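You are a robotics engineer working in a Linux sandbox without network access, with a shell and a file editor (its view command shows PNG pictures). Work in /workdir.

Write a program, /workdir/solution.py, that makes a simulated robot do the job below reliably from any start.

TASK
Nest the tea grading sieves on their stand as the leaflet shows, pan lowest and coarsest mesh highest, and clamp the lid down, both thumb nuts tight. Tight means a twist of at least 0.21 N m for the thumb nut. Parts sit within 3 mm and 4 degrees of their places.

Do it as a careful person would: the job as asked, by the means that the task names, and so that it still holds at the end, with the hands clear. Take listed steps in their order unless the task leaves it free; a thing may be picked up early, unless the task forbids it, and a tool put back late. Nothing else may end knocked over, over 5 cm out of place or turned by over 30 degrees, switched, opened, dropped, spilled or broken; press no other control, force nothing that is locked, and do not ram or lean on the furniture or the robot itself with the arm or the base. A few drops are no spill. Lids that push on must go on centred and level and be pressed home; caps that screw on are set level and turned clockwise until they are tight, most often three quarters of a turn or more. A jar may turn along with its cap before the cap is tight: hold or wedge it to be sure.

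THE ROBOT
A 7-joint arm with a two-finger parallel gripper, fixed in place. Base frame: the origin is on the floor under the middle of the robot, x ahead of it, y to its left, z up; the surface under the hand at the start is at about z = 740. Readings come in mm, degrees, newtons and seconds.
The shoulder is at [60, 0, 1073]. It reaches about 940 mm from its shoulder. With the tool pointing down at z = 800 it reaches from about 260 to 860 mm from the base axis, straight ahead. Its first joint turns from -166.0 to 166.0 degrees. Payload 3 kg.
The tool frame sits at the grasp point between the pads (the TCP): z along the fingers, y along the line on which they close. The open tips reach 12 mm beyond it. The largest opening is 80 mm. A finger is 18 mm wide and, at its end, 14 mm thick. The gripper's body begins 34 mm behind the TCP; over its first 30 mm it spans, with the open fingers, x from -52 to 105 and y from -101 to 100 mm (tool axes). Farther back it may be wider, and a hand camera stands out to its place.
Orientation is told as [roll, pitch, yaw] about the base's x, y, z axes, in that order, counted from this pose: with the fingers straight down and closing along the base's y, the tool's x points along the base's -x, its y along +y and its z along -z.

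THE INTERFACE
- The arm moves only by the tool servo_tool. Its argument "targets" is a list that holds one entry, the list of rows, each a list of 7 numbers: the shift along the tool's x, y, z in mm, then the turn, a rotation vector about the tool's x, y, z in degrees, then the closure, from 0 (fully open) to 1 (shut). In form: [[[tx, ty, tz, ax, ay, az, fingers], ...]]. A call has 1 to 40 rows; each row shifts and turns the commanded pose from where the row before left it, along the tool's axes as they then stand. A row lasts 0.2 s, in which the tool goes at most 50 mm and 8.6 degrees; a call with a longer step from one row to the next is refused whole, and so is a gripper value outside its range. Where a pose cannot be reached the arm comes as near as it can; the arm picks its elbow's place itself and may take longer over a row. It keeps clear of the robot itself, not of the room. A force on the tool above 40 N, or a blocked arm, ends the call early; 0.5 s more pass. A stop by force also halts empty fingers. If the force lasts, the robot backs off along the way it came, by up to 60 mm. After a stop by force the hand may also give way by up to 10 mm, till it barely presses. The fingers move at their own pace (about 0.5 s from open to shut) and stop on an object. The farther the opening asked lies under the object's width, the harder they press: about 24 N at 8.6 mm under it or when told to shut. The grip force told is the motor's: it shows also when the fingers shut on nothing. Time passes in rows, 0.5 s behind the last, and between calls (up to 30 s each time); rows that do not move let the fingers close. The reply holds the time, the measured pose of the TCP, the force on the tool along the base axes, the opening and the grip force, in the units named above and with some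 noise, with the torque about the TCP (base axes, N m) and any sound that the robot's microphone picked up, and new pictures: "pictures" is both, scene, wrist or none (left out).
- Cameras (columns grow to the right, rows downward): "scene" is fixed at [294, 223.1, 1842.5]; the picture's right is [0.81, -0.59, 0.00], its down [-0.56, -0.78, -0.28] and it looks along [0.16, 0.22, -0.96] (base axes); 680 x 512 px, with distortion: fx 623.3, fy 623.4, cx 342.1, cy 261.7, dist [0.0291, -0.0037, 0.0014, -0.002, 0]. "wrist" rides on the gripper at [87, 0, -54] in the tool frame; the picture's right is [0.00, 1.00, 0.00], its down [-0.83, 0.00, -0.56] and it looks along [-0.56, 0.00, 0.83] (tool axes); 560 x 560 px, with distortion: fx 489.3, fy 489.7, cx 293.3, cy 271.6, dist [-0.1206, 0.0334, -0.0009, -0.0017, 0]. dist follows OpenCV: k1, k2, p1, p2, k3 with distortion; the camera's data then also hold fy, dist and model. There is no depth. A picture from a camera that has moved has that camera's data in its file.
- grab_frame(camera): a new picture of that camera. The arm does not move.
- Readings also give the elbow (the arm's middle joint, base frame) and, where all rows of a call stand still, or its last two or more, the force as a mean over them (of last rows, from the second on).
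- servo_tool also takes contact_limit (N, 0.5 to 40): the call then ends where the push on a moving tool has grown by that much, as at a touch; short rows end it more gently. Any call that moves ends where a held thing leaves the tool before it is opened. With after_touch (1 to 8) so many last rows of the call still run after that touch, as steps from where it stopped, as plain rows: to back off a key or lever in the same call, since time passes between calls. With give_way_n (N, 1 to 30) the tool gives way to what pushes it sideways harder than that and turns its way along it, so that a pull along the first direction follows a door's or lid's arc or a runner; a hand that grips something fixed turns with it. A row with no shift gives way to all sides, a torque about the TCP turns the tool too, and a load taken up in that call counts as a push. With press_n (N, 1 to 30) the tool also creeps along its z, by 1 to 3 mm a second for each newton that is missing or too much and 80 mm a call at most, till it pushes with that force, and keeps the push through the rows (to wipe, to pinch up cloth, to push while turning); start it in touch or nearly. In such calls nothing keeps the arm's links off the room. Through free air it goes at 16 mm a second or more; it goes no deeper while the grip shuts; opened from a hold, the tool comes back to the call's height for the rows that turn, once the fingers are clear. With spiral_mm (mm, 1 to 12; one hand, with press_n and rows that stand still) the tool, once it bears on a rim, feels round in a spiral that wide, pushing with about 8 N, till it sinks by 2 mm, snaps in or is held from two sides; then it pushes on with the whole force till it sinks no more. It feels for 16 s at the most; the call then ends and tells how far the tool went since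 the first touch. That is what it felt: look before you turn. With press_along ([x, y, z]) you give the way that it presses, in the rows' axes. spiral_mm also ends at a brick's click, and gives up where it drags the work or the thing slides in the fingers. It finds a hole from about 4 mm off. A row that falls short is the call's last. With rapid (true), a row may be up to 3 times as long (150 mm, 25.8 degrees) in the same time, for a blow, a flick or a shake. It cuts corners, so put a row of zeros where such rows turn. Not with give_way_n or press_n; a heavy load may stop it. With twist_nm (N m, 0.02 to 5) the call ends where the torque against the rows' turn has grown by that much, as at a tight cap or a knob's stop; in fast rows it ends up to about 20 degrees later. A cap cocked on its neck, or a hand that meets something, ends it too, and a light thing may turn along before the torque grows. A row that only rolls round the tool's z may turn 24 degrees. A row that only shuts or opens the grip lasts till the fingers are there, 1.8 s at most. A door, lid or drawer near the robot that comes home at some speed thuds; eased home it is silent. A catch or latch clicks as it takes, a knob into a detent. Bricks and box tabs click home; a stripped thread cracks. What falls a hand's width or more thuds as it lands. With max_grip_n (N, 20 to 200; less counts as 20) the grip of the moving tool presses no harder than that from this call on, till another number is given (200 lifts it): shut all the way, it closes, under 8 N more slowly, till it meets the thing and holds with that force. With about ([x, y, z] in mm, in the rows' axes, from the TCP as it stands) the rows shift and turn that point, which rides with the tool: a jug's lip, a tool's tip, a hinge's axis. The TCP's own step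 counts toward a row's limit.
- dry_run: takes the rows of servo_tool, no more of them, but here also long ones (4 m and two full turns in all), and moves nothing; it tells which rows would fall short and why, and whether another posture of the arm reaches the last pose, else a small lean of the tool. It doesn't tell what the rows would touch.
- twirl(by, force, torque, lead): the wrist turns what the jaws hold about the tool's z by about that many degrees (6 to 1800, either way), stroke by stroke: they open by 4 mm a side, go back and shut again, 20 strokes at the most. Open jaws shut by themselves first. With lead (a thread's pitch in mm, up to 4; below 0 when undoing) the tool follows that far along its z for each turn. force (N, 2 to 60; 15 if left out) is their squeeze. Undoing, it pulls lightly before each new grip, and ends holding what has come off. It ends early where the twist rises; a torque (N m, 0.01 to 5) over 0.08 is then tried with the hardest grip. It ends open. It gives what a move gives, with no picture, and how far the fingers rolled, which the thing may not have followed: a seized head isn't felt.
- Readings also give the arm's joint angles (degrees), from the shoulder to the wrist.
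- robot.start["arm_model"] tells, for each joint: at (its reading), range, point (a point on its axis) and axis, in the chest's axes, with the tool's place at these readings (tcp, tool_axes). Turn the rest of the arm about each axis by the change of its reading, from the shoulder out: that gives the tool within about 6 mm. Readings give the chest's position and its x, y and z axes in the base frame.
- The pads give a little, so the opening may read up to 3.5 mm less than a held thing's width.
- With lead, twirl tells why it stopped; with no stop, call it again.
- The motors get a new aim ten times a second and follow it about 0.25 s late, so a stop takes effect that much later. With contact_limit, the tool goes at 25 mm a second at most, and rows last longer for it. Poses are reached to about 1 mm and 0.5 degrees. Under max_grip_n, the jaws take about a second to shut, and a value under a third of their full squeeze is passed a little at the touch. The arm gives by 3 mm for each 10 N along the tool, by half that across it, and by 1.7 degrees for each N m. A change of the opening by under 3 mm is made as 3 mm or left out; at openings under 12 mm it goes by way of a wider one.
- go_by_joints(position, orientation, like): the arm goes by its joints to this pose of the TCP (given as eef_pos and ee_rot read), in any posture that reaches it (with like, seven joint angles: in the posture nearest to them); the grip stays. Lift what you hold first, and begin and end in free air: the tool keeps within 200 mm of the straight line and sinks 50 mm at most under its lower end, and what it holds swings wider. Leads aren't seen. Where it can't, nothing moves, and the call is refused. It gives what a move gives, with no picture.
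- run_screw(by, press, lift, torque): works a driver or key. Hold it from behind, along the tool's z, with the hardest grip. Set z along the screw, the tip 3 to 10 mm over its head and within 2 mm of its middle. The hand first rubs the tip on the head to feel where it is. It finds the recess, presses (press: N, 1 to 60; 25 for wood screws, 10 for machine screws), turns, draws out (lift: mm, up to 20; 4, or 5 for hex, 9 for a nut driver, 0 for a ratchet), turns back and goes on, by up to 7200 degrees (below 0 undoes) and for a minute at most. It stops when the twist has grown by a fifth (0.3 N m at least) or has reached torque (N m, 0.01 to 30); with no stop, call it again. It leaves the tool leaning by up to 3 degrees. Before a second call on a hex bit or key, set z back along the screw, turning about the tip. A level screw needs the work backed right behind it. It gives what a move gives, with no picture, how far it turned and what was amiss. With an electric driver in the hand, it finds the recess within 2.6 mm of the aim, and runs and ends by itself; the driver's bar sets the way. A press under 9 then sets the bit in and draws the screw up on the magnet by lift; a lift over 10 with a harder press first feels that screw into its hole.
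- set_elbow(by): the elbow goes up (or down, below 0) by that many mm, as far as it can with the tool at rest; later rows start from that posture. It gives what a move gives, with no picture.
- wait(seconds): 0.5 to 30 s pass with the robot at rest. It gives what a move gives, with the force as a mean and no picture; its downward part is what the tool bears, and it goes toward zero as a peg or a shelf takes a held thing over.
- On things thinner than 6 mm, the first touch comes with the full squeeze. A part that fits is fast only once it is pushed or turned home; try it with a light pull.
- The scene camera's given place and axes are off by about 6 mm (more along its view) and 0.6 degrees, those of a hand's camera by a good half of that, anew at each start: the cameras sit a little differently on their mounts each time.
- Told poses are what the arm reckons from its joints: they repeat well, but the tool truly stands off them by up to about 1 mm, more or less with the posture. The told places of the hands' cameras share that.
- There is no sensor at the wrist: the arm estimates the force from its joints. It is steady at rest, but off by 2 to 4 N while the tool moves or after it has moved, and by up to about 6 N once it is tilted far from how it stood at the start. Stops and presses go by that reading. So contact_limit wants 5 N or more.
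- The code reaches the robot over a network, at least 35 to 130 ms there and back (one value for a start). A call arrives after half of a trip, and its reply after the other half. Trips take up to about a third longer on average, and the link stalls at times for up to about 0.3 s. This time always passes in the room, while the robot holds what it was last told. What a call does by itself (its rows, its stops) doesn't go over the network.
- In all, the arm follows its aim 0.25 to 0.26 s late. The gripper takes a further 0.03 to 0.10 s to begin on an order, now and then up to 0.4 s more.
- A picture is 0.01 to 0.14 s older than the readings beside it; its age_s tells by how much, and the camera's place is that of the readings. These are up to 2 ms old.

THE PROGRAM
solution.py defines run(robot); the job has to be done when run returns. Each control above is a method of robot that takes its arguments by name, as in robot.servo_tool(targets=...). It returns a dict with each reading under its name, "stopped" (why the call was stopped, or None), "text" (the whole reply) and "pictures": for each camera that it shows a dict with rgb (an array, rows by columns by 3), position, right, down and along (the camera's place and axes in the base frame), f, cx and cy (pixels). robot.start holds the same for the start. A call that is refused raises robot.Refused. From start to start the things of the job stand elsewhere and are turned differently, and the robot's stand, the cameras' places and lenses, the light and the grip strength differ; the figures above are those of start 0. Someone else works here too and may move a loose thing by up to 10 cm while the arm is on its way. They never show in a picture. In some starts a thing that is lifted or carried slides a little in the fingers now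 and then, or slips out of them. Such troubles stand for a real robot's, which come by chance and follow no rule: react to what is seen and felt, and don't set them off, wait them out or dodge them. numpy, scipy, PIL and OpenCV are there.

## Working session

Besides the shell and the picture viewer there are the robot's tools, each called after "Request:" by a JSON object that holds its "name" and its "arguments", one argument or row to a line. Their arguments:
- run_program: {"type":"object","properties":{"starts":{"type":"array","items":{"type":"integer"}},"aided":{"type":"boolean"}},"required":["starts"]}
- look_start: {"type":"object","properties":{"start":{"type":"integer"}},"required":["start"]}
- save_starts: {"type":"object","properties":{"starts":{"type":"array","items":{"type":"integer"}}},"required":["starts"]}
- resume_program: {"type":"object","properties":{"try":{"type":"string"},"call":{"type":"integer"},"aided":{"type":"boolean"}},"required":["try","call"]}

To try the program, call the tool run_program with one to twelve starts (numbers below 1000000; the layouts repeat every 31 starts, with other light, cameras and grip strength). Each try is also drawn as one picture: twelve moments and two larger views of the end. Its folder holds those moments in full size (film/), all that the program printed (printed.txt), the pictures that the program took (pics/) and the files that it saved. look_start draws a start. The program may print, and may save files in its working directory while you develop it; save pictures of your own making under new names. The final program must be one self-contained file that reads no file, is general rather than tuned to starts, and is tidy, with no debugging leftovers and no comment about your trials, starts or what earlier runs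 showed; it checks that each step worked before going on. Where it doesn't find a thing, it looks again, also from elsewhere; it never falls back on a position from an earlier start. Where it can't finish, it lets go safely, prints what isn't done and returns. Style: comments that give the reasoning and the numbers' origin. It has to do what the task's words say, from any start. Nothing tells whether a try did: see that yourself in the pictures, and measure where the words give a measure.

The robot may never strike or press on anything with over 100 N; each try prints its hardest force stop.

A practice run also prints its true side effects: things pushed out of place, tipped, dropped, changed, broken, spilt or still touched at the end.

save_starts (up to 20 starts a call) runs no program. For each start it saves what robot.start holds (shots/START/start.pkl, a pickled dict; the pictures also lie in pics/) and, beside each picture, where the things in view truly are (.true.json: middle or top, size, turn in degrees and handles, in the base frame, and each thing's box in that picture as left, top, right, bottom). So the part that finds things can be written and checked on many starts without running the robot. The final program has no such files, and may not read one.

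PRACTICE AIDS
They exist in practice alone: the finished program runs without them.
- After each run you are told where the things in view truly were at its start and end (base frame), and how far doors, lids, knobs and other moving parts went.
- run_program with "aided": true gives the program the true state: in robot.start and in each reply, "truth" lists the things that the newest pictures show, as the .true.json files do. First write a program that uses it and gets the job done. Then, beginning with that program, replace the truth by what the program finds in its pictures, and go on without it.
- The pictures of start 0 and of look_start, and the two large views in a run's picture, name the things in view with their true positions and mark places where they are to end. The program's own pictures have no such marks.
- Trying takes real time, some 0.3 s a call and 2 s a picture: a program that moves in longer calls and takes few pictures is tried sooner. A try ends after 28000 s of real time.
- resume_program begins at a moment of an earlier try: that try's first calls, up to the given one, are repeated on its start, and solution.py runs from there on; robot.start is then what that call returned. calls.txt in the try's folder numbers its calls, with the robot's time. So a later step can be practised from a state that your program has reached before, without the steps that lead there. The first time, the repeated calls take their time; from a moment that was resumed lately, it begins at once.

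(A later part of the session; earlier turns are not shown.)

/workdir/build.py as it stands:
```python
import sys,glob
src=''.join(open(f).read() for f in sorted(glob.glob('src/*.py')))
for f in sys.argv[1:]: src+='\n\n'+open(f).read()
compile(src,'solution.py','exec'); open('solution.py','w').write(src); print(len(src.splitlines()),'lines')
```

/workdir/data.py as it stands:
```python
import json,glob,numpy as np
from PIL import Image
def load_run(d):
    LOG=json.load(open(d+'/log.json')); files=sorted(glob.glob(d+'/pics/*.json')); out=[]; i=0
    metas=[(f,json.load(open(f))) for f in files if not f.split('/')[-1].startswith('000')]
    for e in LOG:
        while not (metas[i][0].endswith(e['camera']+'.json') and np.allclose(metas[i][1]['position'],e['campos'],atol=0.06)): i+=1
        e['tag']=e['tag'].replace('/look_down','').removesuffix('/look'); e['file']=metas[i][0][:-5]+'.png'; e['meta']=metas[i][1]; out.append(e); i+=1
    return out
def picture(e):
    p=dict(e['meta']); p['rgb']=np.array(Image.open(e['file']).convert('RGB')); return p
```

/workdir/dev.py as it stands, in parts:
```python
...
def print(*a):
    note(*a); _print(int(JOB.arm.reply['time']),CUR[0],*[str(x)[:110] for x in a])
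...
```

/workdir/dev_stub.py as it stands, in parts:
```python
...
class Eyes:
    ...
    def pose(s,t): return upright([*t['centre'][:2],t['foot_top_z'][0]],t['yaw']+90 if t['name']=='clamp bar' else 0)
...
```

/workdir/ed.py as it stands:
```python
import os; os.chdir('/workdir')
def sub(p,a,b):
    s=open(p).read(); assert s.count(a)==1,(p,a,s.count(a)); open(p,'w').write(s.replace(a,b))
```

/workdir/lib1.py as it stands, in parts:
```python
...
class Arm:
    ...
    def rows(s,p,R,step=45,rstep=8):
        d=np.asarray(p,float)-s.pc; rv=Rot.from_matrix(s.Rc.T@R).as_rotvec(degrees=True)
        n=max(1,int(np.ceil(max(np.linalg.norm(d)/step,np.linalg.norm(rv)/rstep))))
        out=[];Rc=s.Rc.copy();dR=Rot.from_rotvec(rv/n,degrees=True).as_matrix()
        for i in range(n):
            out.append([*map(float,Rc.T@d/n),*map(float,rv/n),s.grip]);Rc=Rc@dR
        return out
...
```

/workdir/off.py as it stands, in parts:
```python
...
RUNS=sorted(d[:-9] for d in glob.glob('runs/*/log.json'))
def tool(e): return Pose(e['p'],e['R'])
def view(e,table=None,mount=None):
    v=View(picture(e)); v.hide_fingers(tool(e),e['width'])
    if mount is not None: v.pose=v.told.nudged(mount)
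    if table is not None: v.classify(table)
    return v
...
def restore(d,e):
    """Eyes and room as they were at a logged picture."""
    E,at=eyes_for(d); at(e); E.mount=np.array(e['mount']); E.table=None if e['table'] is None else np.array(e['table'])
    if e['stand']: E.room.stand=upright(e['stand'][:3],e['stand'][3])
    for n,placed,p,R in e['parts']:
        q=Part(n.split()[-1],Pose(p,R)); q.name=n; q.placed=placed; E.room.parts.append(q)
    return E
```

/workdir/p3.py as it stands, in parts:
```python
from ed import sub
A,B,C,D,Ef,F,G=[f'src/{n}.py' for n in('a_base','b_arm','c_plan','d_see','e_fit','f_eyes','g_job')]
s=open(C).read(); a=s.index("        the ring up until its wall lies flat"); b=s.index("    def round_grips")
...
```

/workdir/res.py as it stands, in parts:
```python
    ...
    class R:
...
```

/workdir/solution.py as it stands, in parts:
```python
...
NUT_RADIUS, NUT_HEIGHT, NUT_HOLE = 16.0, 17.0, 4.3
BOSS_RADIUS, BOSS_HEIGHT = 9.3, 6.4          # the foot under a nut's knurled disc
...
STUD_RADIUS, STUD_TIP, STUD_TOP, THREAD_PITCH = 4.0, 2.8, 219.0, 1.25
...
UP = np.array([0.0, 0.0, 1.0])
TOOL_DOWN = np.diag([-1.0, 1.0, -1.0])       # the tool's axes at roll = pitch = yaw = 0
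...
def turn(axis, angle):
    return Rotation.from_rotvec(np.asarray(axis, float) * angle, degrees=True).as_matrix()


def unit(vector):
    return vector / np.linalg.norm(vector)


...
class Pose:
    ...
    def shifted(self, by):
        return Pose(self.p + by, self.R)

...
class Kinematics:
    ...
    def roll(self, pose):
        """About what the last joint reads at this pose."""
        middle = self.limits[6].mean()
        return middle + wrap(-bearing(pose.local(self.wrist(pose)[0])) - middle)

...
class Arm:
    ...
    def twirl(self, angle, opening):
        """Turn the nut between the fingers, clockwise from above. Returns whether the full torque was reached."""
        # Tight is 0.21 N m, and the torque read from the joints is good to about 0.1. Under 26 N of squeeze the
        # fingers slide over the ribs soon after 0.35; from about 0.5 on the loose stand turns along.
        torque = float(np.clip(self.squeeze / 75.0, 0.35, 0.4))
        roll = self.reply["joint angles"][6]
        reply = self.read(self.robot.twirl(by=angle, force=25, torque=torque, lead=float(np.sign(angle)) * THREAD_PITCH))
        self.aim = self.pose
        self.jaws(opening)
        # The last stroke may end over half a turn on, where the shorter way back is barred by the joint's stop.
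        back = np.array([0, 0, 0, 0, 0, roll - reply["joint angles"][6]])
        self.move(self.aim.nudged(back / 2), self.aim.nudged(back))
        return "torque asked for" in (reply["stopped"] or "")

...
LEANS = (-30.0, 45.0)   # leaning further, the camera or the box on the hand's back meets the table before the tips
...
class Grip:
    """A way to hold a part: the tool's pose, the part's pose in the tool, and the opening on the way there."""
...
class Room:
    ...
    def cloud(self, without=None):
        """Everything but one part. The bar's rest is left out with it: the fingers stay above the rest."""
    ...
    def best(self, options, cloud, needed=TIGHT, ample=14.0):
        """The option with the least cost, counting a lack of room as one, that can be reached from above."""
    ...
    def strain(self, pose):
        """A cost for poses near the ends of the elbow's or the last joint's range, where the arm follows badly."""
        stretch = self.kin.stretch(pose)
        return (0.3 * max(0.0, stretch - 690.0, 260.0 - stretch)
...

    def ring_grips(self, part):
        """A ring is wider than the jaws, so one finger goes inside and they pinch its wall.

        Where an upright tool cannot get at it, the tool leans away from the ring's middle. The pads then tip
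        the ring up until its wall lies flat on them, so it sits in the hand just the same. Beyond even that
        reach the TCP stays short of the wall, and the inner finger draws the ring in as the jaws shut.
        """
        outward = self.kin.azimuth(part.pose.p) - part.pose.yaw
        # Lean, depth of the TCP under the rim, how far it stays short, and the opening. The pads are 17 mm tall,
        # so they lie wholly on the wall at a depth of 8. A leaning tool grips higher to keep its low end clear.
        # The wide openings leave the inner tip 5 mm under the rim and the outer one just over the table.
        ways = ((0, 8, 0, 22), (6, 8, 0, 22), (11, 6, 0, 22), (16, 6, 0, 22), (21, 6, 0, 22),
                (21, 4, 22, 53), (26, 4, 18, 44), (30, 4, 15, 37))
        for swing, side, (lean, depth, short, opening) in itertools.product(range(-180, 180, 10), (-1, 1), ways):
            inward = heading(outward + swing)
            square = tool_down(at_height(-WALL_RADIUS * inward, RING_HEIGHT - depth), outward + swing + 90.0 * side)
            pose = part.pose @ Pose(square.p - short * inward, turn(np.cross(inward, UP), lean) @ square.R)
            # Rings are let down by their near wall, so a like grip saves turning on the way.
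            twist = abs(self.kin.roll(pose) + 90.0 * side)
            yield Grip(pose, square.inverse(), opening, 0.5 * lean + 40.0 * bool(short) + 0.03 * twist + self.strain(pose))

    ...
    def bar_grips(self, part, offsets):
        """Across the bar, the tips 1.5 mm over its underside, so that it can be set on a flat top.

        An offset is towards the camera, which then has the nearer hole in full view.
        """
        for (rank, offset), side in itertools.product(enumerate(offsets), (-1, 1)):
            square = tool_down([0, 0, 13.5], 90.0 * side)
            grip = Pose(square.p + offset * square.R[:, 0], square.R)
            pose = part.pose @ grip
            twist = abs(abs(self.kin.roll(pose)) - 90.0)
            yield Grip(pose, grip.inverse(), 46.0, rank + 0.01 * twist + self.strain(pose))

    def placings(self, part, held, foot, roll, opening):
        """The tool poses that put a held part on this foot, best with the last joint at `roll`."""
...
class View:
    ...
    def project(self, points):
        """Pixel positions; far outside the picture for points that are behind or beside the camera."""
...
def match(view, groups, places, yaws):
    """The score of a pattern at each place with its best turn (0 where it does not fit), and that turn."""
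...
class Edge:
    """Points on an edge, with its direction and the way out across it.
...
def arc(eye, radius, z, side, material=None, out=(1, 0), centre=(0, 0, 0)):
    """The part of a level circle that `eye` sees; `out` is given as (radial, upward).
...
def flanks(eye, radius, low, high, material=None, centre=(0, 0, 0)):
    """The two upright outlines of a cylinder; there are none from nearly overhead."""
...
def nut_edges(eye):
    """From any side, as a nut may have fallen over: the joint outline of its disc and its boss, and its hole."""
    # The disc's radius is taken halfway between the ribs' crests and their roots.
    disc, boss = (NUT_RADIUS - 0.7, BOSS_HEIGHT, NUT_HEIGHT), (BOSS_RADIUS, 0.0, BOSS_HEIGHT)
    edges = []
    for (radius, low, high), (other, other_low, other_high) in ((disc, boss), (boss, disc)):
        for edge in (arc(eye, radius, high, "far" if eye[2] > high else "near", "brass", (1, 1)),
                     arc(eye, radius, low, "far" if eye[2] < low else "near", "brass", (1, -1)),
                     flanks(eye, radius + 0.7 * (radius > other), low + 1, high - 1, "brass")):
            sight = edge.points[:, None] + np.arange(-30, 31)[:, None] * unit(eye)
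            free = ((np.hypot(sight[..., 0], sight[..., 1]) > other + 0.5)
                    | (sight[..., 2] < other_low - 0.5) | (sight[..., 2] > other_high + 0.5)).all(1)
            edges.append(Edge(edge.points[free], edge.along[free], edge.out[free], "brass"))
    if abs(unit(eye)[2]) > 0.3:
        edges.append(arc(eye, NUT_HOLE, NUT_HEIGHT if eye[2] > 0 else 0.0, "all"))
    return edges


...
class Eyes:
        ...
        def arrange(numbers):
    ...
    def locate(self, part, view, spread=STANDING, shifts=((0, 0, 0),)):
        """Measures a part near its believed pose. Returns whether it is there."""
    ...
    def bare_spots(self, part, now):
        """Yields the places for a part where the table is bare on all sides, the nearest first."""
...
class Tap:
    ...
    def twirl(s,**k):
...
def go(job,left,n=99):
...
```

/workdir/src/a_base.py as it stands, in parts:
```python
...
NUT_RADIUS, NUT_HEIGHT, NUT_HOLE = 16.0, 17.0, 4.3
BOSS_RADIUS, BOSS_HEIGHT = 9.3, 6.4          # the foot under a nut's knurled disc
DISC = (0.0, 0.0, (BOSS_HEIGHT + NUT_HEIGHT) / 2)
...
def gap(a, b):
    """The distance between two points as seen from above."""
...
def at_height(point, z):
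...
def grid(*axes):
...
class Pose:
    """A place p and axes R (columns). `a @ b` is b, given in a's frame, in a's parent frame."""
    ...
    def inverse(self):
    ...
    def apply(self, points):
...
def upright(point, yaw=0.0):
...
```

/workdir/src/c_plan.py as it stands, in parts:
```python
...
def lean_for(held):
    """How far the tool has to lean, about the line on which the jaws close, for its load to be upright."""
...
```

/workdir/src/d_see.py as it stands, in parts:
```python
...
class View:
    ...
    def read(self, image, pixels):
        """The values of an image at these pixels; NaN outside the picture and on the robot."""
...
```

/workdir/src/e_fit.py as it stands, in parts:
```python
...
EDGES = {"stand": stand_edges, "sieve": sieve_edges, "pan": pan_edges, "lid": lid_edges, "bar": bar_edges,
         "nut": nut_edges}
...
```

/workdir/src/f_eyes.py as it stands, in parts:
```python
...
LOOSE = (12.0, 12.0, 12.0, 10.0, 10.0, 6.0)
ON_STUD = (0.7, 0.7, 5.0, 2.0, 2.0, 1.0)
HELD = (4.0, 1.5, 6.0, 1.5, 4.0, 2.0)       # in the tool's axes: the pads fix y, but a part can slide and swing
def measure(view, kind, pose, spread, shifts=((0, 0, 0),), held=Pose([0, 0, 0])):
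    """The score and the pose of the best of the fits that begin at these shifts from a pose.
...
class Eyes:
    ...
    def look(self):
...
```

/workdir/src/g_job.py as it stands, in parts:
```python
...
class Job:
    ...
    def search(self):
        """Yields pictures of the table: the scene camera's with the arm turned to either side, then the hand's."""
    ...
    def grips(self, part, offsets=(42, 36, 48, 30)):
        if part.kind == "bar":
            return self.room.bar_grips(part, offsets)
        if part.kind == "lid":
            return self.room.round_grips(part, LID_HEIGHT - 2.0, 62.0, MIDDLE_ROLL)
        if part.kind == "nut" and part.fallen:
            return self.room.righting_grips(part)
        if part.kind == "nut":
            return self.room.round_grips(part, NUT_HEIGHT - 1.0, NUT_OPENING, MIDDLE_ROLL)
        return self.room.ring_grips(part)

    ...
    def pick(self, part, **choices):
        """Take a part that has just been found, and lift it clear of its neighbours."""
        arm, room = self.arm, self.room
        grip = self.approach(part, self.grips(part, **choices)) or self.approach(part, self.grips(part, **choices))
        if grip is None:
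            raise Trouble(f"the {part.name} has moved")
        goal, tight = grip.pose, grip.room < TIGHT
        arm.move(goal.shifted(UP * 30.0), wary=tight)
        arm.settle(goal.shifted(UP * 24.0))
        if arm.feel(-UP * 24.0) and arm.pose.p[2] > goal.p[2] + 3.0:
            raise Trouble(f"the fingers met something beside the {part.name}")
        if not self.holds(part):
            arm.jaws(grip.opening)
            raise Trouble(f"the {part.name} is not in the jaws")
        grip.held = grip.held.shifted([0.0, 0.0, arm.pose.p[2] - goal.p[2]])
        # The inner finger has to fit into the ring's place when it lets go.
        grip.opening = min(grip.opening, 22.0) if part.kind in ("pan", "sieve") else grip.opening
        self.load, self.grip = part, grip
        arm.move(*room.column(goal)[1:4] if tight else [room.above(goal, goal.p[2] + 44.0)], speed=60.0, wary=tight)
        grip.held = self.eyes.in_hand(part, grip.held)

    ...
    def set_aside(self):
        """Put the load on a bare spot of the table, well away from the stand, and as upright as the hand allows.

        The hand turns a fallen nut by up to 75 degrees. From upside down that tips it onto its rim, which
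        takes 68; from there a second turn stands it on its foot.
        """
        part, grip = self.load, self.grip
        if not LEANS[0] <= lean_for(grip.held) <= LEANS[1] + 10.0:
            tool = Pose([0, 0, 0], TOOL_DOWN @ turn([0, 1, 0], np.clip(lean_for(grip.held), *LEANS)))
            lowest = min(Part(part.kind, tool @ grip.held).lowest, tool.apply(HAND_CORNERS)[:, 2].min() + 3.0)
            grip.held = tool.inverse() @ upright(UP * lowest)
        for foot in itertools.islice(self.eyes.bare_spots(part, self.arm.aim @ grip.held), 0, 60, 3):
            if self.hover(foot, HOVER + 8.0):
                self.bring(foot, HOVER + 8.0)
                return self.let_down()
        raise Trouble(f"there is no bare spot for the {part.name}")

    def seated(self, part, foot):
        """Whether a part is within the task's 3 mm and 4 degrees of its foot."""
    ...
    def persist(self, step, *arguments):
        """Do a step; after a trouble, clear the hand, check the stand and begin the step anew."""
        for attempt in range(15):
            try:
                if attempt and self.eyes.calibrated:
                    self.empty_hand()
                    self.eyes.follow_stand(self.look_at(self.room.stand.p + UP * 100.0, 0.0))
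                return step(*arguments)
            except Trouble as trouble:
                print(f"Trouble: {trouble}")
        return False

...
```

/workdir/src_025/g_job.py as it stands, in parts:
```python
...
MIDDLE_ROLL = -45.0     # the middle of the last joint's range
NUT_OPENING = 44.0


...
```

```bash
cd /workdir && sed -i 's/BOSS_RADIUS, BOSS_HEIGHT = 9.3, 6.4/BOSS_RADIUS, BOSS_HEIGHT = 8.6, 6.4/' src/a_base.py && cat > t_cmp.py <<'E'
import off
from off import *
old={}; exec(''.join(open(f).read() for f in sorted(glob.glob('src_025/[a-f]_*.py'))),old)
new_edges=off.nut_edges; rows={}
for d in [r for r in RUNS if r[5:8] in('025','020')]:
    L=load_run(d)
    for i,e in enumerate(L):
        hand=e['tag'].startswith('fit_nut') and 'in_hand' in e['tag']; stud='height' in e['tag']; seat=e['tag']=='fit_nut/assemble'
        if not(hand or stud or seat): continue
        E=restore(d,e); v=E.look(); out=[]
        T=min([t for t in e['truth'] if t['name']=='thumb nut'] or [None],key=lambda t:t and gap(t['centre'],e['p']))
        if T is None or gap(T['centre'],e['p'])>15: continue
        for fn in (old['nut_edges'],new_edges):
            off.EDGES['nut']=fn
            if hand: s,p=measure(v,'nut',tool(e),HELD,grid([0],[0],[0,4,8,12]),Pose(*e['held']))
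            else:
                q=min([p for p in E.room.parts if p.kind=='nut'],key=lambda p:gap(p.pose.p,e['p']))
                s,p=measure(v,'nut',q.pose,ON_STUD if stud else LOOSE,grid([0],[0],[0,-3]) if stud else [(0,0,0),(0,0,6)])
            out+=[s,*(p.apply([0,0,8.5])-T['centre']),p.tilt]
        rows.setdefault('hand' if hand else 'stud' if stud else 'seat',[]).append(out)
for k,r in rows.items():
    r=np.array(r); print(k,len(r))
    for name,c in(('old',r[:,:5]),('new',r[:,5:])): print('  ',name,'mean',c.mean(0),'sd',c.std(0),'min',c.min(0),'max',c.max(0))
E
python t_cmp.py
```

```text
hand 97
   old mean [ 0.76 -0.36 -0.01  0.57  0.5 ] sd [0.05 0.74 0.84 0.36 0.34] min [ 0.6  -2.05 -2.66 -0.11  0.02] max [0.84 1.26 2.08 1.96 1.45]
   new mean [ 0.81 -0.54 -0.2   0.73  0.64] sd [0.04 0.76 0.9  0.36 0.39] min [ 0.64 -2.23 -3.07 -0.01  0.04] max [0.84 1.33 2.02 1.96 1.53]
seat 45
   old mean [ 0.85 -0.11  0.32 -0.57  0.93] sd [0.03 0.75 0.79 0.3  0.16] min [ 0.78 -1.67 -1.53 -1.3   0.54] max [ 0.88  1.31  1.69 -0.06  1.34]
   new mean [ 0.85 -0.11  0.32 -0.57  0.93] sd [0.03 0.75 0.79 0.3  0.16] min [ 0.78 -1.67 -1.53 -1.3   0.54] max [ 0.88  1.31  1.69 -0.06  1.34]
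stud 289
   old mean [ 0.78 -0.05  0.33  0.13  0.29] sd [0.05 0.72 0.77 0.32 0.15] min [ 0.64 -2.05 -2.06 -0.99  0.02] max [0.89 1.36 2.05 1.04 0.83]
   new mean [ 0.79 -0.06  0.34  0.14  0.35] sd [0.05 0.71 0.76 0.32 0.18] min [ 0.68 -2.02 -2.05 -0.98  0.03] max [0.88 1.49 2.07 1.04 1.13]
```

```bash
cd /workdir && cat > t_cmp2.py <<'E'
import off
from off import *
old={}; exec(''.join(open(f).read() for f in sorted(glob.glob('src_025/[a-f]_*.py'))),old)
new_edges=off.nut_edges; rows={}
for d in [r for r in RUNS if r[5:8] in('025','020')]:
    L=load_run(d)
    for i,e in enumerate(L):
        if not(e['tag'].startswith('fit_nut') and 'insert' in e['tag']): continue
        E=restore(d,e); v=E.look()
        for key in ('old',(8.6,6.4),(9,6.4),(8.6,6.0),(8.6,6.8),(9,6.8)):
            off.EDGES['nut']=old['nut_edges'] if key=='old' else new_edges
            if key!='old': off.BOSS_RADIUS,off.BOSS_HEIGHT=key
            s,p=measure(v,'nut',tool(e),HELD,grid([0],[0],[0,4,8,12]),Pose(*e['held']))
            # where the nut's foot ended, against the stud, as the later looks saw it
            nxt=[x for x in L[i+1:i+3] if x['tag']=='fit_nut/assemble']
            h=tool(e).inverse()@p; rows.setdefault(key,[]).append([s,*h.p,lean_for(h)])
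for k,r in rows.items():
    r=np.array(r); print(k,len(r),'mean',r.mean(0),'sd',r.std(0))
E
python t_cmp2.py; grep -h -A3 "insert/g/in_hand" runs/02[05]_*/detail.txt | grep -A2 "in_hand nut" | grep "feel" | awk '{print $4}' | sort | uniq -c; grep -c spiral runs/02[05]_*/printed.txt | grep -v ":0"
```

```text
old 45 mean [ 0.76  0.82  0.2  15.14 -0.74] sd [0.05 0.45 0.67 0.37 0.25]
(8.6, 6.4) 45 mean [ 0.8   1.13  0.2  14.98 -0.94] sd [0.04 0.42 0.67 0.39 0.18]
(9, 6.4) 45 mean [ 0.8   0.32  0.2  15.41 -0.57] sd [0.04 0.47 0.66 0.38 0.24]
(8.6, 6.0) 45 mean [ 0.79 -0.21  0.21 15.71 -0.43] sd [0.04 0.66 0.65 0.48 0.23]
(8.6, 6.8) 45 mean [ 0.79  1.47  0.2  14.79 -0.97] sd [0.04 0.46 0.67 0.38 0.24]
(9, 6.8) 45 mean [ 0.77  0.48  0.2  15.32 -0.64] sd [0.04 0.62 0.66 0.44 0.29]
      7 False
     38 True
runs/020_start62/printed.txt:1
runs/020_start63/printed.txt:1
runs/020_start65/printed.txt:1
runs/020_start68/printed.txt:2
runs/020_start70/printed.txt:1
runs/020_start71/printed.txt:1
runs/020_start87/printed.txt:1
runs/020_start89/printed.txt:2
runs/025_start110/printed.txt:1
runs/025_start74/printed.txt:2
runs/025_start77/printed.txt:1
```

```bash
cd /workdir && grep -h spiral runs/02[05]_*/printed.txt | cut -d' ' -f2- | sort | uniq -c; cat > t_sp.py <<'E'
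from off import *
import re
for d in [r for r in RUNS if r[5:8] in('025','020')]:
    L=load_run(d); T=open(d+'/detail.txt').read().split('\n')
    for k,l in enumerate(T):
        m=re.search(r'pic (\d+) fit_nut/assemble/insert/g/in_hand',l)
        if not m: continue
        e=L[int(m[1])]; blk='\n'.join(T[k:k+8]); rel=re.search(r'released at \[(.*?)\]',blk)
        if not rel: continue
        p=np.array(rel[1].split(),float); E=restore(d,e); v=E.look(); R=tool(e).R
        stud=min((E.room.stud(s).p for s in(-1,1)),key=lambda q:gap(q,p))
        s,n=measure(v,'nut',tool(e),HELD,grid([0],[0],[0,4,8,12]),Pose(*e['held'])); h=tool(e).inverse()@n
        nxt=[x for x in L[int(m[1])+1:] if 'height' in x['tag'] and gap(x['p'],stud)<10]
        off_=''
        if nxt:
            x=nxt[0]; E2=restore(d,x); s2,n2=measure(E2.look(),'nut',upright(at_height(stud,945)),(3,3,5,2,2,1),grid([0],[0],[0,-3])); off_=(R.T@(n2.p-stud))[:2]
        print(d[5:],'spiral' if 'STOP' in blk.split('released')[0] else '      ','TCP end - stud (tool axes)',(R.T@(p-stud))[:2],'held',h.p[:2],'nut on stud - stud',off_)
E
sed -i 's/BOSS_RADIUS, BOSS_HEIGHT = 8.6, 6.4/BOSS_RADIUS, BOSS_HEIGHT = 9.0, 6.4/' src/a_base.py; python t_sp.py
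```

```text
     14 nut spiral
020_start62 spiral TCP end - stud (tool axes) [0.47 0.06] held [ 0.26 -0.3 ] nut on stud - stud [ 0.32 -0.26]
020_start62        TCP end - stud (tool axes) [-1.25  0.45] held [ 0.28 -0.62] nut on stud - stud [ 0.39 -0.29]
020_start63 spiral TCP end - stud (tool axes) [-1.04  0.43] held [ 0.05 -0.17] nut on stud - stud [-0.18  0.2 ]
020_start63        TCP end - stud (tool axes) [-0.91 -0.09] held [ 0.22 -0.12] nut on stud - stud [0.25 0.03]
020_start64        TCP end - stud (tool axes) [ 0.16 -0.69] held [-0.03  0.69] nut on stud - stud [ 0.01 -0.08]
020_start64        TCP end - stud (tool axes) [ 0.36 -0.98] held [-0.41  0.86] nut on stud - stud [ 0.32 -0.26]
020_start65        TCP end - stud (tool axes) [-1.23  0.81] held [ 0.93 -1.07] nut on stud - stud [ 0.1  -0.23]
020_start65 spiral TCP end - stud (tool axes) [-0.5   1.07] held [ 0.06 -1.56] nut on stud - stud [ 0.37 -0.17]
020_start66        TCP end - stud (tool axes) [-0.49 -0.11] held [-0.12 -0.2 ] nut on stud - stud [-0.02 -0.05]
020_start66        TCP end - stud (tool axes) [-0.37 -0.39] held [0.47 0.18] nut on stud - stud [ 0.55 -0.29]
020_start67        TCP end - stud (tool axes) [-0.51 -0.97] held [0.22 0.4 ] nut on stud - stud [-0.14 -0.15]
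020_start67        TCP end - stud (tool axes) [-0.33 -1.07] held [0.68 0.49] nut on stud - stud [ 0.52 -0.36]
020_start68 spiral TCP end - stud (tool axes) [ 0.03 -1.57] held [-0.03  0.96] nut on stud - stud [ 0.25 -0.74]
020_start68 spiral TCP end - stud (tool axes) [ 0.74 -0.82] held [0.08 0.74] nut on stud - stud [ 1.19 -0.03]
020_start69        TCP end - stud (tool axes) [-0.63 -0.76] held [1.35 0.67] nut on stud - stud [ 0.04 -0.35]
020_start69        TCP end - stud (tool axes) [-0.18 -0.84] held [-0.88  0.38] nut on stud - stud [ 0.48 -0.1 ]
020_start70 spiral TCP end - stud (tool axes) [-0.18 -2.08] held [0.23 0.88] nut on stud - stud [ 0.33 -0.28]
020_start70        TCP end - stud (tool axes) [-0.79 -0.97] held [0.03 0.5 ] nut on stud - stud [ 0.4  -0.22]
020_start71        TCP end - stud (tool axes) [-0.65  0.76] held [ 0.16 -0.87] nut on stud - stud [0.78 1.2 ]
020_start71 spiral TCP end - stud (tool axes) [-1.51  0.8 ] held [ 0.71 -1.04] nut on stud - stud [0.55 0.22]
020_start87 spiral TCP end - stud (tool axes) [ 0.   -0.41] held [ 0.29 -0.6 ] nut on stud - stud [ 0.17 -0.71]
020_start87        TCP end - stud (tool axes) [-0.7  -0.22] held [-0.06 -0.3 ] nut on stud - stud [ 0.58 -1.21]
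020_start89 spiral TCP end - stud (tool axes) [-0.74  0.61] held [0.7  0.43] nut on stud - stud [0.09 0.83]
020_start89 spiral TCP end - stud (tool axes) [2.39 0.08] held [0.53 0.64] nut on stud - stud [-0.19  0.74]
025_start101        TCP end - stud (tool axes) [-0.79 -0.52] held [0.46 0.92] nut on stud - stud [-0.27  0.63]
025_start101        TCP end - stud (tool axes) [-1.83 -0.26] held [0.72 0.85] nut on stud - stud [0.14 0.35]
025_start110 spiral TCP end - stud (tool axes) [-0.26 -0.36] held [1.22 0.17] nut on stud - stud [0.62 0.  ]
025_start110        TCP end - stud (tool axes) [-0.66  0.13] held [0.64 0.21] nut on stud - stud [ 0.93 -0.38]
025_start72        TCP end - stud (tool axes) [-0.53 -1.07] held [0.3  1.07] nut on stud - stud [-0.34 -0.38]
025_start72        TCP end - stud (tool axes) [-0.08 -1.17] held [-0.12  0.79] nut on stud - stud [ 0.59 -0.6 ]
025_start73        TCP end - stud (tool axes) [-0.68 -0.36] held [0.58 0.66] nut on stud - stud [-0.94  0.15]
025_start73        TCP end - stud (tool axes) [-0.59 -0.28] held [-0.22  0.7 ] nut on stud - stud [-0.31  0.32]
025_start74 spiral TCP end - stud (tool axes) [ 0.02 -0.26] held [0.51 1.07] nut on stud - stud [0.72 0.8 ]
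025_start74 spiral TCP end - stud (tool axes) [-0.12 -0.21] held [0.56 1.1 ] nut on stud - stud [0.41 0.76]
025_start75        TCP end - stud (tool axes) [-0.53  0.55] held [ 0.2  -0.49] nut on stud - stud [-0.02 -0.03]
025_start75        TCP end - stud (tool axes) [-1.54  1.39] held [ 1.12 -0.98] nut on stud - stud [ 0.58 -0.28]
025_start76        TCP end - stud (tool axes) [-0.37 -0.24] held [ 0.43 -0.13] nut on stud - stud [ 0.28 -0.15]
025_start76        TCP end - stud (tool axes) [-0.21 -1.25] held [-0.52  0.31] nut on stud - stud [ 0.1  -0.28]
025_start77        TCP end - stud (tool axes) [-0.79 -0.93] held [0.08 0.44] nut on stud - stud [-0.04  0.18]
025_start77 spiral TCP end - stud (tool axes) [0.2  0.35] held [0.27 0.33] nut on stud - stud [0.54 0.97]
025_start91        TCP end - stud (tool axes) [-1.8  -0.39] held [ 1.25 -0.01] nut on stud - stud [0.06 0.26]
025_start91        TCP end - stud (tool axes) [-2.01  0.83] held [ 0.93 -0.47] nut on stud - stud [-0.24 -0.12]
025_start92        TCP end - stud (tool axes) [-0.74 -0.68] held [0.53 0.89] nut on stud - stud 
025_start93        TCP end - stud (tool axes) [-1.43 -0.28] held [0.39 0.14] nut on stud - stud [-0.29  0.73]
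025_start93        TCP end - stud (tool axes) [-0.76  0.  ] held [-0.53  0.42] nut on stud - stud [0.25 0.24]
```

```bash
cd /workdir && python build.py && awk 'length>120{print FILENAME":"FNR": "length}' src/*.py && awk 'length>120{print}' src/*.py; python -m pyflakes solution.py 2>&1 | head; cat > unused.py <<'E'
import ast,re
s=open('solution.py').read(); t=ast.parse(s); names=set()
for n in ast.walk(t):
    if isinstance(n,(ast.FunctionDef,ast.ClassDef)): names.add(n.name)
    if isinstance(n,ast.Name) and isinstance(n.ctx,ast.Store): names.add(n.id)
    if isinstance(n,ast.Attribute) and isinstance(n.ctx,ast.Store): names.add(n.attr)
print([n for n in names if len(re.findall(r'\b'+n+r'\b',s))<2])
E
python unused.py
```

```text
1681 lines
src/b_arm.py:44: 127
src/b_arm.py:181: 121
src/c_plan.py:243: 123
src/c_plan.py:311: 122
src/e_fit.py:54: 127
src/e_fit.py:180: 121
src/e_fit.py:191: 139
src/g_job.py:134: 122
src/g_job.py:181: 121
src/g_job.py:259: 121
src/g_job.py:363: 123
            rise = np.arccos(np.clip((length ** 2 + 393.0 ** 2 - 327.0 ** 2) / (2 * length * 393.0), -1, 1)) + np.radians(12.0)
        reply = self.read(self.robot.twirl(by=angle, force=25, torque=torque, lead=float(np.sign(angle)) * THREAD_PITCH))
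            yield Grip(pose, square.inverse(), opening, 0.5 * lean + 40.0 * bool(short) + 0.03 * twist + self.strain(pose))
        straight = (gap(start.p, goal.p) < 60.0 or top == low) and abs(self.kin.roll(start) - self.kin.roll(goal)) < 120.0
        edges.append(Edge(middle + np.outer(np.linspace(3 - span, span - 3, 20 + int(span / 5)), along), along, out, material))
            moved = [view.project(pose.apply(match[0])) for (view, pose), match in zip(arrange(numbers + step), matches)]
    # An edge without a material can match by chance, so it counts less. The 10 keeps a few points at the picture's edge from scoring well.
        """Bring the open hand 40 mm over the best grip. Returns it, or None if the part lies otherwise than it seemed."""
        return room.best(room.placings(part, grip.held, foot.shifted(UP * height), roll, grip.opening), room.cloud(part))
            if not (self.eyes.locate(part, self.eyes.look(), LOOSE, [(0, 0, 0), (0, 0, 6)]) and self.seated(part, foot)):
    print("Not done: " + ", ".join(step[0] for step in left) if left else "The sieves are nested and both nuts are tight.")
python3.13: No module named pyflakes
['__matmul__']
```

```bash
cd /workdir && cat > p4.py <<'E'
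from ed import sub
A,B,C,D,Ef,F,G=[f'src/{n}.py' for n in('a_base','b_arm','c_plan','d_see','e_fit','f_eyes','g_job')]
sub(B,'''            rise = np.arccos(np.clip((length ** 2 + 393.0 ** 2 - 327.0 ** 2) / (2 * length * 393.0), -1, 1)) + np.radians(12.0)
''','''            cosine = (length ** 2 + 393.0 ** 2 - 327.0 ** 2) / (2 * length * 393.0)
            rise = np.arccos(np.clip(cosine, -1, 1)) + np.radians(12.0)
''')
sub(B,'''        roll = self.reply["joint angles"][6]
        reply = self.read(self.robot.twirl(by=angle, force=25, torque=torque, lead=float(np.sign(angle)) * THREAD_PITCH))
''','''        roll, lead = self.reply["joint angles"][6], THREAD_PITCH if angle > 0 else -THREAD_PITCH
        reply = self.read(self.robot.twirl(by=angle, force=25, torque=torque, lead=lead))
''')
sub(C,'''            yield Grip(pose, square.inverse(), opening, 0.5 * lean + 40.0 * bool(short) + 0.03 * twist + self.strain(pose))
''','''            cost = 0.5 * lean + 40.0 * bool(short) + 0.03 * twist + self.strain(pose)
            yield Grip(pose, square.inverse(), opening, cost)
''')
sub(C,'''        straight = (gap(start.p, goal.p) < 60.0 or top == low) and abs(self.kin.roll(start) - self.kin.roll(goal)) < 120.0
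''','''        twist = abs(self.kin.roll(start) - self.kin.roll(goal))
        straight = (gap(start.p, goal.p) < 60.0 or top == low) and twist < 120.0
''')
sub(Ef,'''        edges.append(Edge(middle + np.outer(np.linspace(3 - span, span - 3, 20 + int(span / 5)), along), along, out, material))
''','''        points = middle + np.outer(np.linspace(3 - span, span - 3, 20 + int(span / 5)), along)
        edges.append(Edge(points, along, out, material))
''')
sub(Ef,'''            moved = [view.project(pose.apply(match[0])) for (view, pose), match in zip(arrange(numbers + step), matches)]
''','''            moved = [view.project(pose.apply(points))
                     for (view, pose), (points, *_) in zip(arrange(numbers + step), matches)]
''')
sub(Ef,'''    # An edge without a material can match by chance, so it counts less. The 10 keeps a few points at the picture's edge from scoring well.
''','''    # An edge without a material can match by chance, so it counts less. The 10 keeps a few points at the
    # picture's border from scoring well.
''')
sub(Ef,'''    disc, boss = (NUT_RADIUS - 0.7, BOSS_HEIGHT, NUT_HEIGHT), (BOSS_RADIUS, 0.0, BOSS_HEIGHT)
    edges = []
    for (radius, low, high), (other, other_low, other_high) in ((disc, boss), (boss, disc)):
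        for edge in (arc(eye, radius, high, "far" if eye[2] > high else "near", "brass", (1, 1)),
                     arc(eye, radius, low, "far" if eye[2] < low else "near", "brass", (1, -1)),
                     flanks(eye, radius + 0.7 * (radius > other), low + 1, high - 1, "brass")):
            sight = edge.points[:, None] + np.arange(-30, 31)[:, None] * unit(eye)
            free = ((np.hypot(sight[..., 0], sight[..., 1]) > other + 0.5)
                    | (sight[..., 2] < other_low - 0.5) | (sight[..., 2] > other_high + 0.5)).all(1)
''','''    disc, boss = (NUT_RADIUS - 0.7, NUT_RADIUS, BOSS_HEIGHT, NUT_HEIGHT), (BOSS_RADIUS, BOSS_RADIUS, 0.0, BOSS_HEIGHT)
    edges = []
    for (radius, crest, low, high), (other, _, other_low, other_high) in ((disc, boss), (boss, disc)):
        for edge in (arc(eye, radius, high, "far" if eye[2] > high else "near", "brass", (1, 1)),
                     arc(eye, radius, low, "far" if eye[2] < low else "near", "brass", (1, -1)),
                     flanks(eye, crest, low + 1, high - 1, "brass")):
            # A point is on the joint outline if the line of sight through it misses the other cylinder.
            sight = edge.points[:, None] + np.arange(-30, 31)[:, None] * unit(eye)
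            free = ((np.hypot(sight[..., 0], sight[..., 1]) > other + 0.5)
                    | (sight[..., 2] < other_low - 0.5) | (sight[..., 2] > other_high + 0.5)).all(1)
''')
sub(Ef,"# The disc's radius is taken halfway between the ribs' crests and their roots.","# The disc's faces end halfway between the crests and the roots of its ribs.")
sub(G,'''"""Bring the open hand 40 mm over the best grip. Returns it, or None if the part lies otherwise than it seemed."""''',
'''"""Bring the open hand over the best grip. Returns it, or None if the part lies otherwise than it seemed."""''')
sub(G,'''        return room.best(room.placings(part, grip.held, foot.shifted(UP * height), roll, grip.opening), room.cloud(part))
''','''        placings = room.placings(part, grip.held, foot.shifted(UP * height), roll, grip.opening)
        return room.best(placings, room.cloud(part))
''')
sub(G,'''            if not (self.eyes.locate(part, self.eyes.look(), LOOSE, [(0, 0, 0), (0, 0, 6)]) and self.seated(part, foot)):
''','''            there = self.eyes.locate(part, self.eyes.look(), LOOSE, [(0, 0, 0), (0, 0, 6)])
            if not (there and self.seated(part, foot)):
''')
sub(G,'''    print("Not done: " + ", ".join(step[0] for step in left) if left else "The sieves are nested and both nuts are tight.")
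''','''    if left:
        print("Not done: " + ", ".join(step[0] for step in left))
    else:
        print("The sieves are nested, the lid is clamped and both nuts are tight.")
''')
sub(G,'''        # The inner finger has to fit into the ring's place when it lets go.
        grip.opening = min(grip.opening, 22.0) if part.kind in ("pan", "sieve") else grip.opening
        self.load, self.grip = part, grip
''','''        if part.kind in ("pan", "sieve"):
            grip.opening = RING_OPENING    # it may have been drawn in with a wider one
        self.load, self.grip = part, grip
''')
sub(C,"NUT_OPENING = 44.0\n","RING_OPENING, LID_OPENING, BAR_OPENING, NUT_OPENING = 22.0, 62.0, 46.0, 44.0    # 6 to 10 mm of room a side\n")
sub(C,'''        ways = ((0, 8, 0, 22), (6, 8, 0, 22), (11, 6, 0, 22), (16, 6, 0, 22), (21, 6, 0, 22),
                (21, 4, 22, 53), (26, 4, 18, 44), (30, 4, 15, 37))
''','''        ways = [(lean, 8 if lean < 11 else 6, 0, RING_OPENING) for lean in (0, 6, 11, 16, 21)]
        ways += [(21, 4, 22, 53), (26, 4, 18, 44), (30, 4, 15, 37)]
''')
sub(C,"grip.inverse(), 46.0, rank","grip.inverse(), BAR_OPENING, rank")
sub(G,"LID_HEIGHT - 2.0, 62.0,","LID_HEIGHT - 2.0, LID_OPENING,")
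sub(G,'''            except Trouble as trouble:
                print(f"Trouble: {trouble}")''','''            except (Trouble, self.robot.Refused) as trouble:
                print(f"Trouble: {trouble}")''')
sub(G,'''        except Trouble as trouble:
            print(f"The hand''','''        except (Trouble, self.robot.Refused) as trouble:
            print(f"The hand''')
sub(G,'''        if not LEANS[0] <= lean_for(grip.held) <= LEANS[1] + 10.0:
            tool = Pose([0, 0, 0], TOOL_DOWN @ turn([0, 1, 0], np.clip(lean_for(grip.held), *LEANS)))
''','''        if part.fallen:
            # From here on `held` stands for the spot of the table under the turned nut, or under the hand where
            # that hangs lower. The hand's boxes are 3 mm larger than the hand.
            tool = Pose([0, 0, 0], TOOL_DOWN @ turn([0, 1, 0], np.clip(lean_for(grip.held), *LEANS)))
''')
sub(G,'''        for foot in itertools.islice(self.eyes.bare_spots(part, self.arm.aim @ grip.held), 0, 60, 3):
''','''        for foot in itertools.islice(self.eyes.bare_spots(part, self.arm.aim @ grip.held), 30):
''')
E
python p4.py; python build.py; awk 'length>120{print}' solution.py; sed -n '/def set_aside/,/def seated/p;/def empty_hand/,/def persist/p' src/g_job.py
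```

```text
1695 lines
    def set_aside(self):
        """Put the load on a bare spot of the table, well away from the stand, and as upright as the hand allows.

        The hand turns a fallen nut by up to 75 degrees. From upside down that tips it onto its rim, which
        takes 68; from there a second turn stands it on its foot.
        """
        part, grip = self.load, self.grip
        if part.fallen:
            # From here on `held` stands for the spot of the table under the turned nut, or under the hand where
            # that hangs lower. The hand's boxes are 3 mm larger than the hand.
            tool = Pose([0, 0, 0], TOOL_DOWN @ turn([0, 1, 0], np.clip(lean_for(grip.held), *LEANS)))
            lowest = min(Part(part.kind, tool @ grip.held).lowest, tool.apply(HAND_CORNERS)[:, 2].min() + 3.0)
            grip.held = tool.inverse() @ upright(UP * lowest)
        for foot in itertools.islice(self.eyes.bare_spots(part, self.arm.aim @ grip.held), 30):
            if self.hover(foot, HOVER + 8.0):
                self.bring(foot, HOVER + 8.0)
                return self.let_down()
        raise Trouble(f"there is no bare spot for the {part.name}")

    def seated(self, part, foot):
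    def empty_hand(self):
        """Set down what the hand still holds. What has slipped out is sought where it will have come down."""
        part = self.load
        if part is not None and self.holds(part):
            try:
                self.set_aside()
            except Trouble:
                if self.holds(part):
                    self.let_down()
        if self.load is not None:
            self.release()
            below = [other for other in self.room.parts if other.placed and other.overlaps(part)]
            top = max([other.pose.p[2] + PITCH for other in below], default=TABLE)
            on_plate = (np.abs(self.room.stand.local(part.pose.p)[:2]) < [PLATE_WIDTH / 2, PLATE_LENGTH / 2]).all()
            part.pose = upright(at_height(part.pose.p, max(top, TABLE + PLATE_HEIGHT * on_plate)), part.pose.yaw)

    def persist(self, step, *arguments):
```

```bash
cd /workdir && python build.py dev.py && cat summary.py t_nut.py | head -50
```

```text
1753 lines
import json,pickle,numpy as np
for s in range(40):
    st=pickle.load(open(f'shots/{s}/start.pkl','rb'))
    d={}
    for c in('scene','wrist'):
        for t in json.load(open(f'shots/{s}/pics/000_{c}.true.json'))['things']:
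            d[(t['name'],tuple(t['centre']))]=t
    print('START',s,st['eef_pos'],st['ee_rot'],st['pictures']['scene']['position'],st['pictures']['scene']['f'],st['pictures']['wrist']['f'],st['pictures']['scene']['rgb'].shape,st['pictures']['wrist']['rgb'].shape)
    print('   '+'; '.join(f"{t['name']} {[int(x) for x in t['centre']]} r={np.hypot(*t['centre'][:2]):.0f} {[int(x) for x in t['size']]} y{t['yaw']:.0f}" for t in sorted(d.values(),key=lambda t:t['name'])))
import json,numpy as np,glob,re,sys
for d in sorted(sum((glob.glob(f'runs/{p}_*') for p in sys.argv[1:]),[])):
    try: L=json.load(open(d+'/log.json'))
    except: continue
    tw=[(float(l.split()[0]),l) for l in open(d+'/detail.txt') if ' twirl ' in l]
    out=[];last=None
    for e in L:
        if 'height' not in e['tag']: continue
        n=[t for t in e['truth'] if t['name']=='thumb nut']
        if not n: continue
        t=min(n,key=lambda t:np.hypot(*(np.array(t['centre'][:2])-e['p'][:2])))
        w=[l for tt,l in tw if 0<=e['time']-tt<2.5]
        if w:
            m=re.search(r'twirl (-?\d+) (T|F).*tilt [\d.]+ \[([-\d.]+), (\d+)',w[0])
            out.append(f"{m[2]}{float(m[3]):.0f}>{(last-t['yaw']-int(m[1])*(m[2]=='F')+180)%360-180:.0f}"); tot=(first-t['yaw']+180)%360-180; out[-1]+=f' x={tot:.0f}'*(m[2]=='T')
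        else: out.append('|'); first=t['yaw']
        last=t['yaw']
    print(d[5:],' '.join(out))
```

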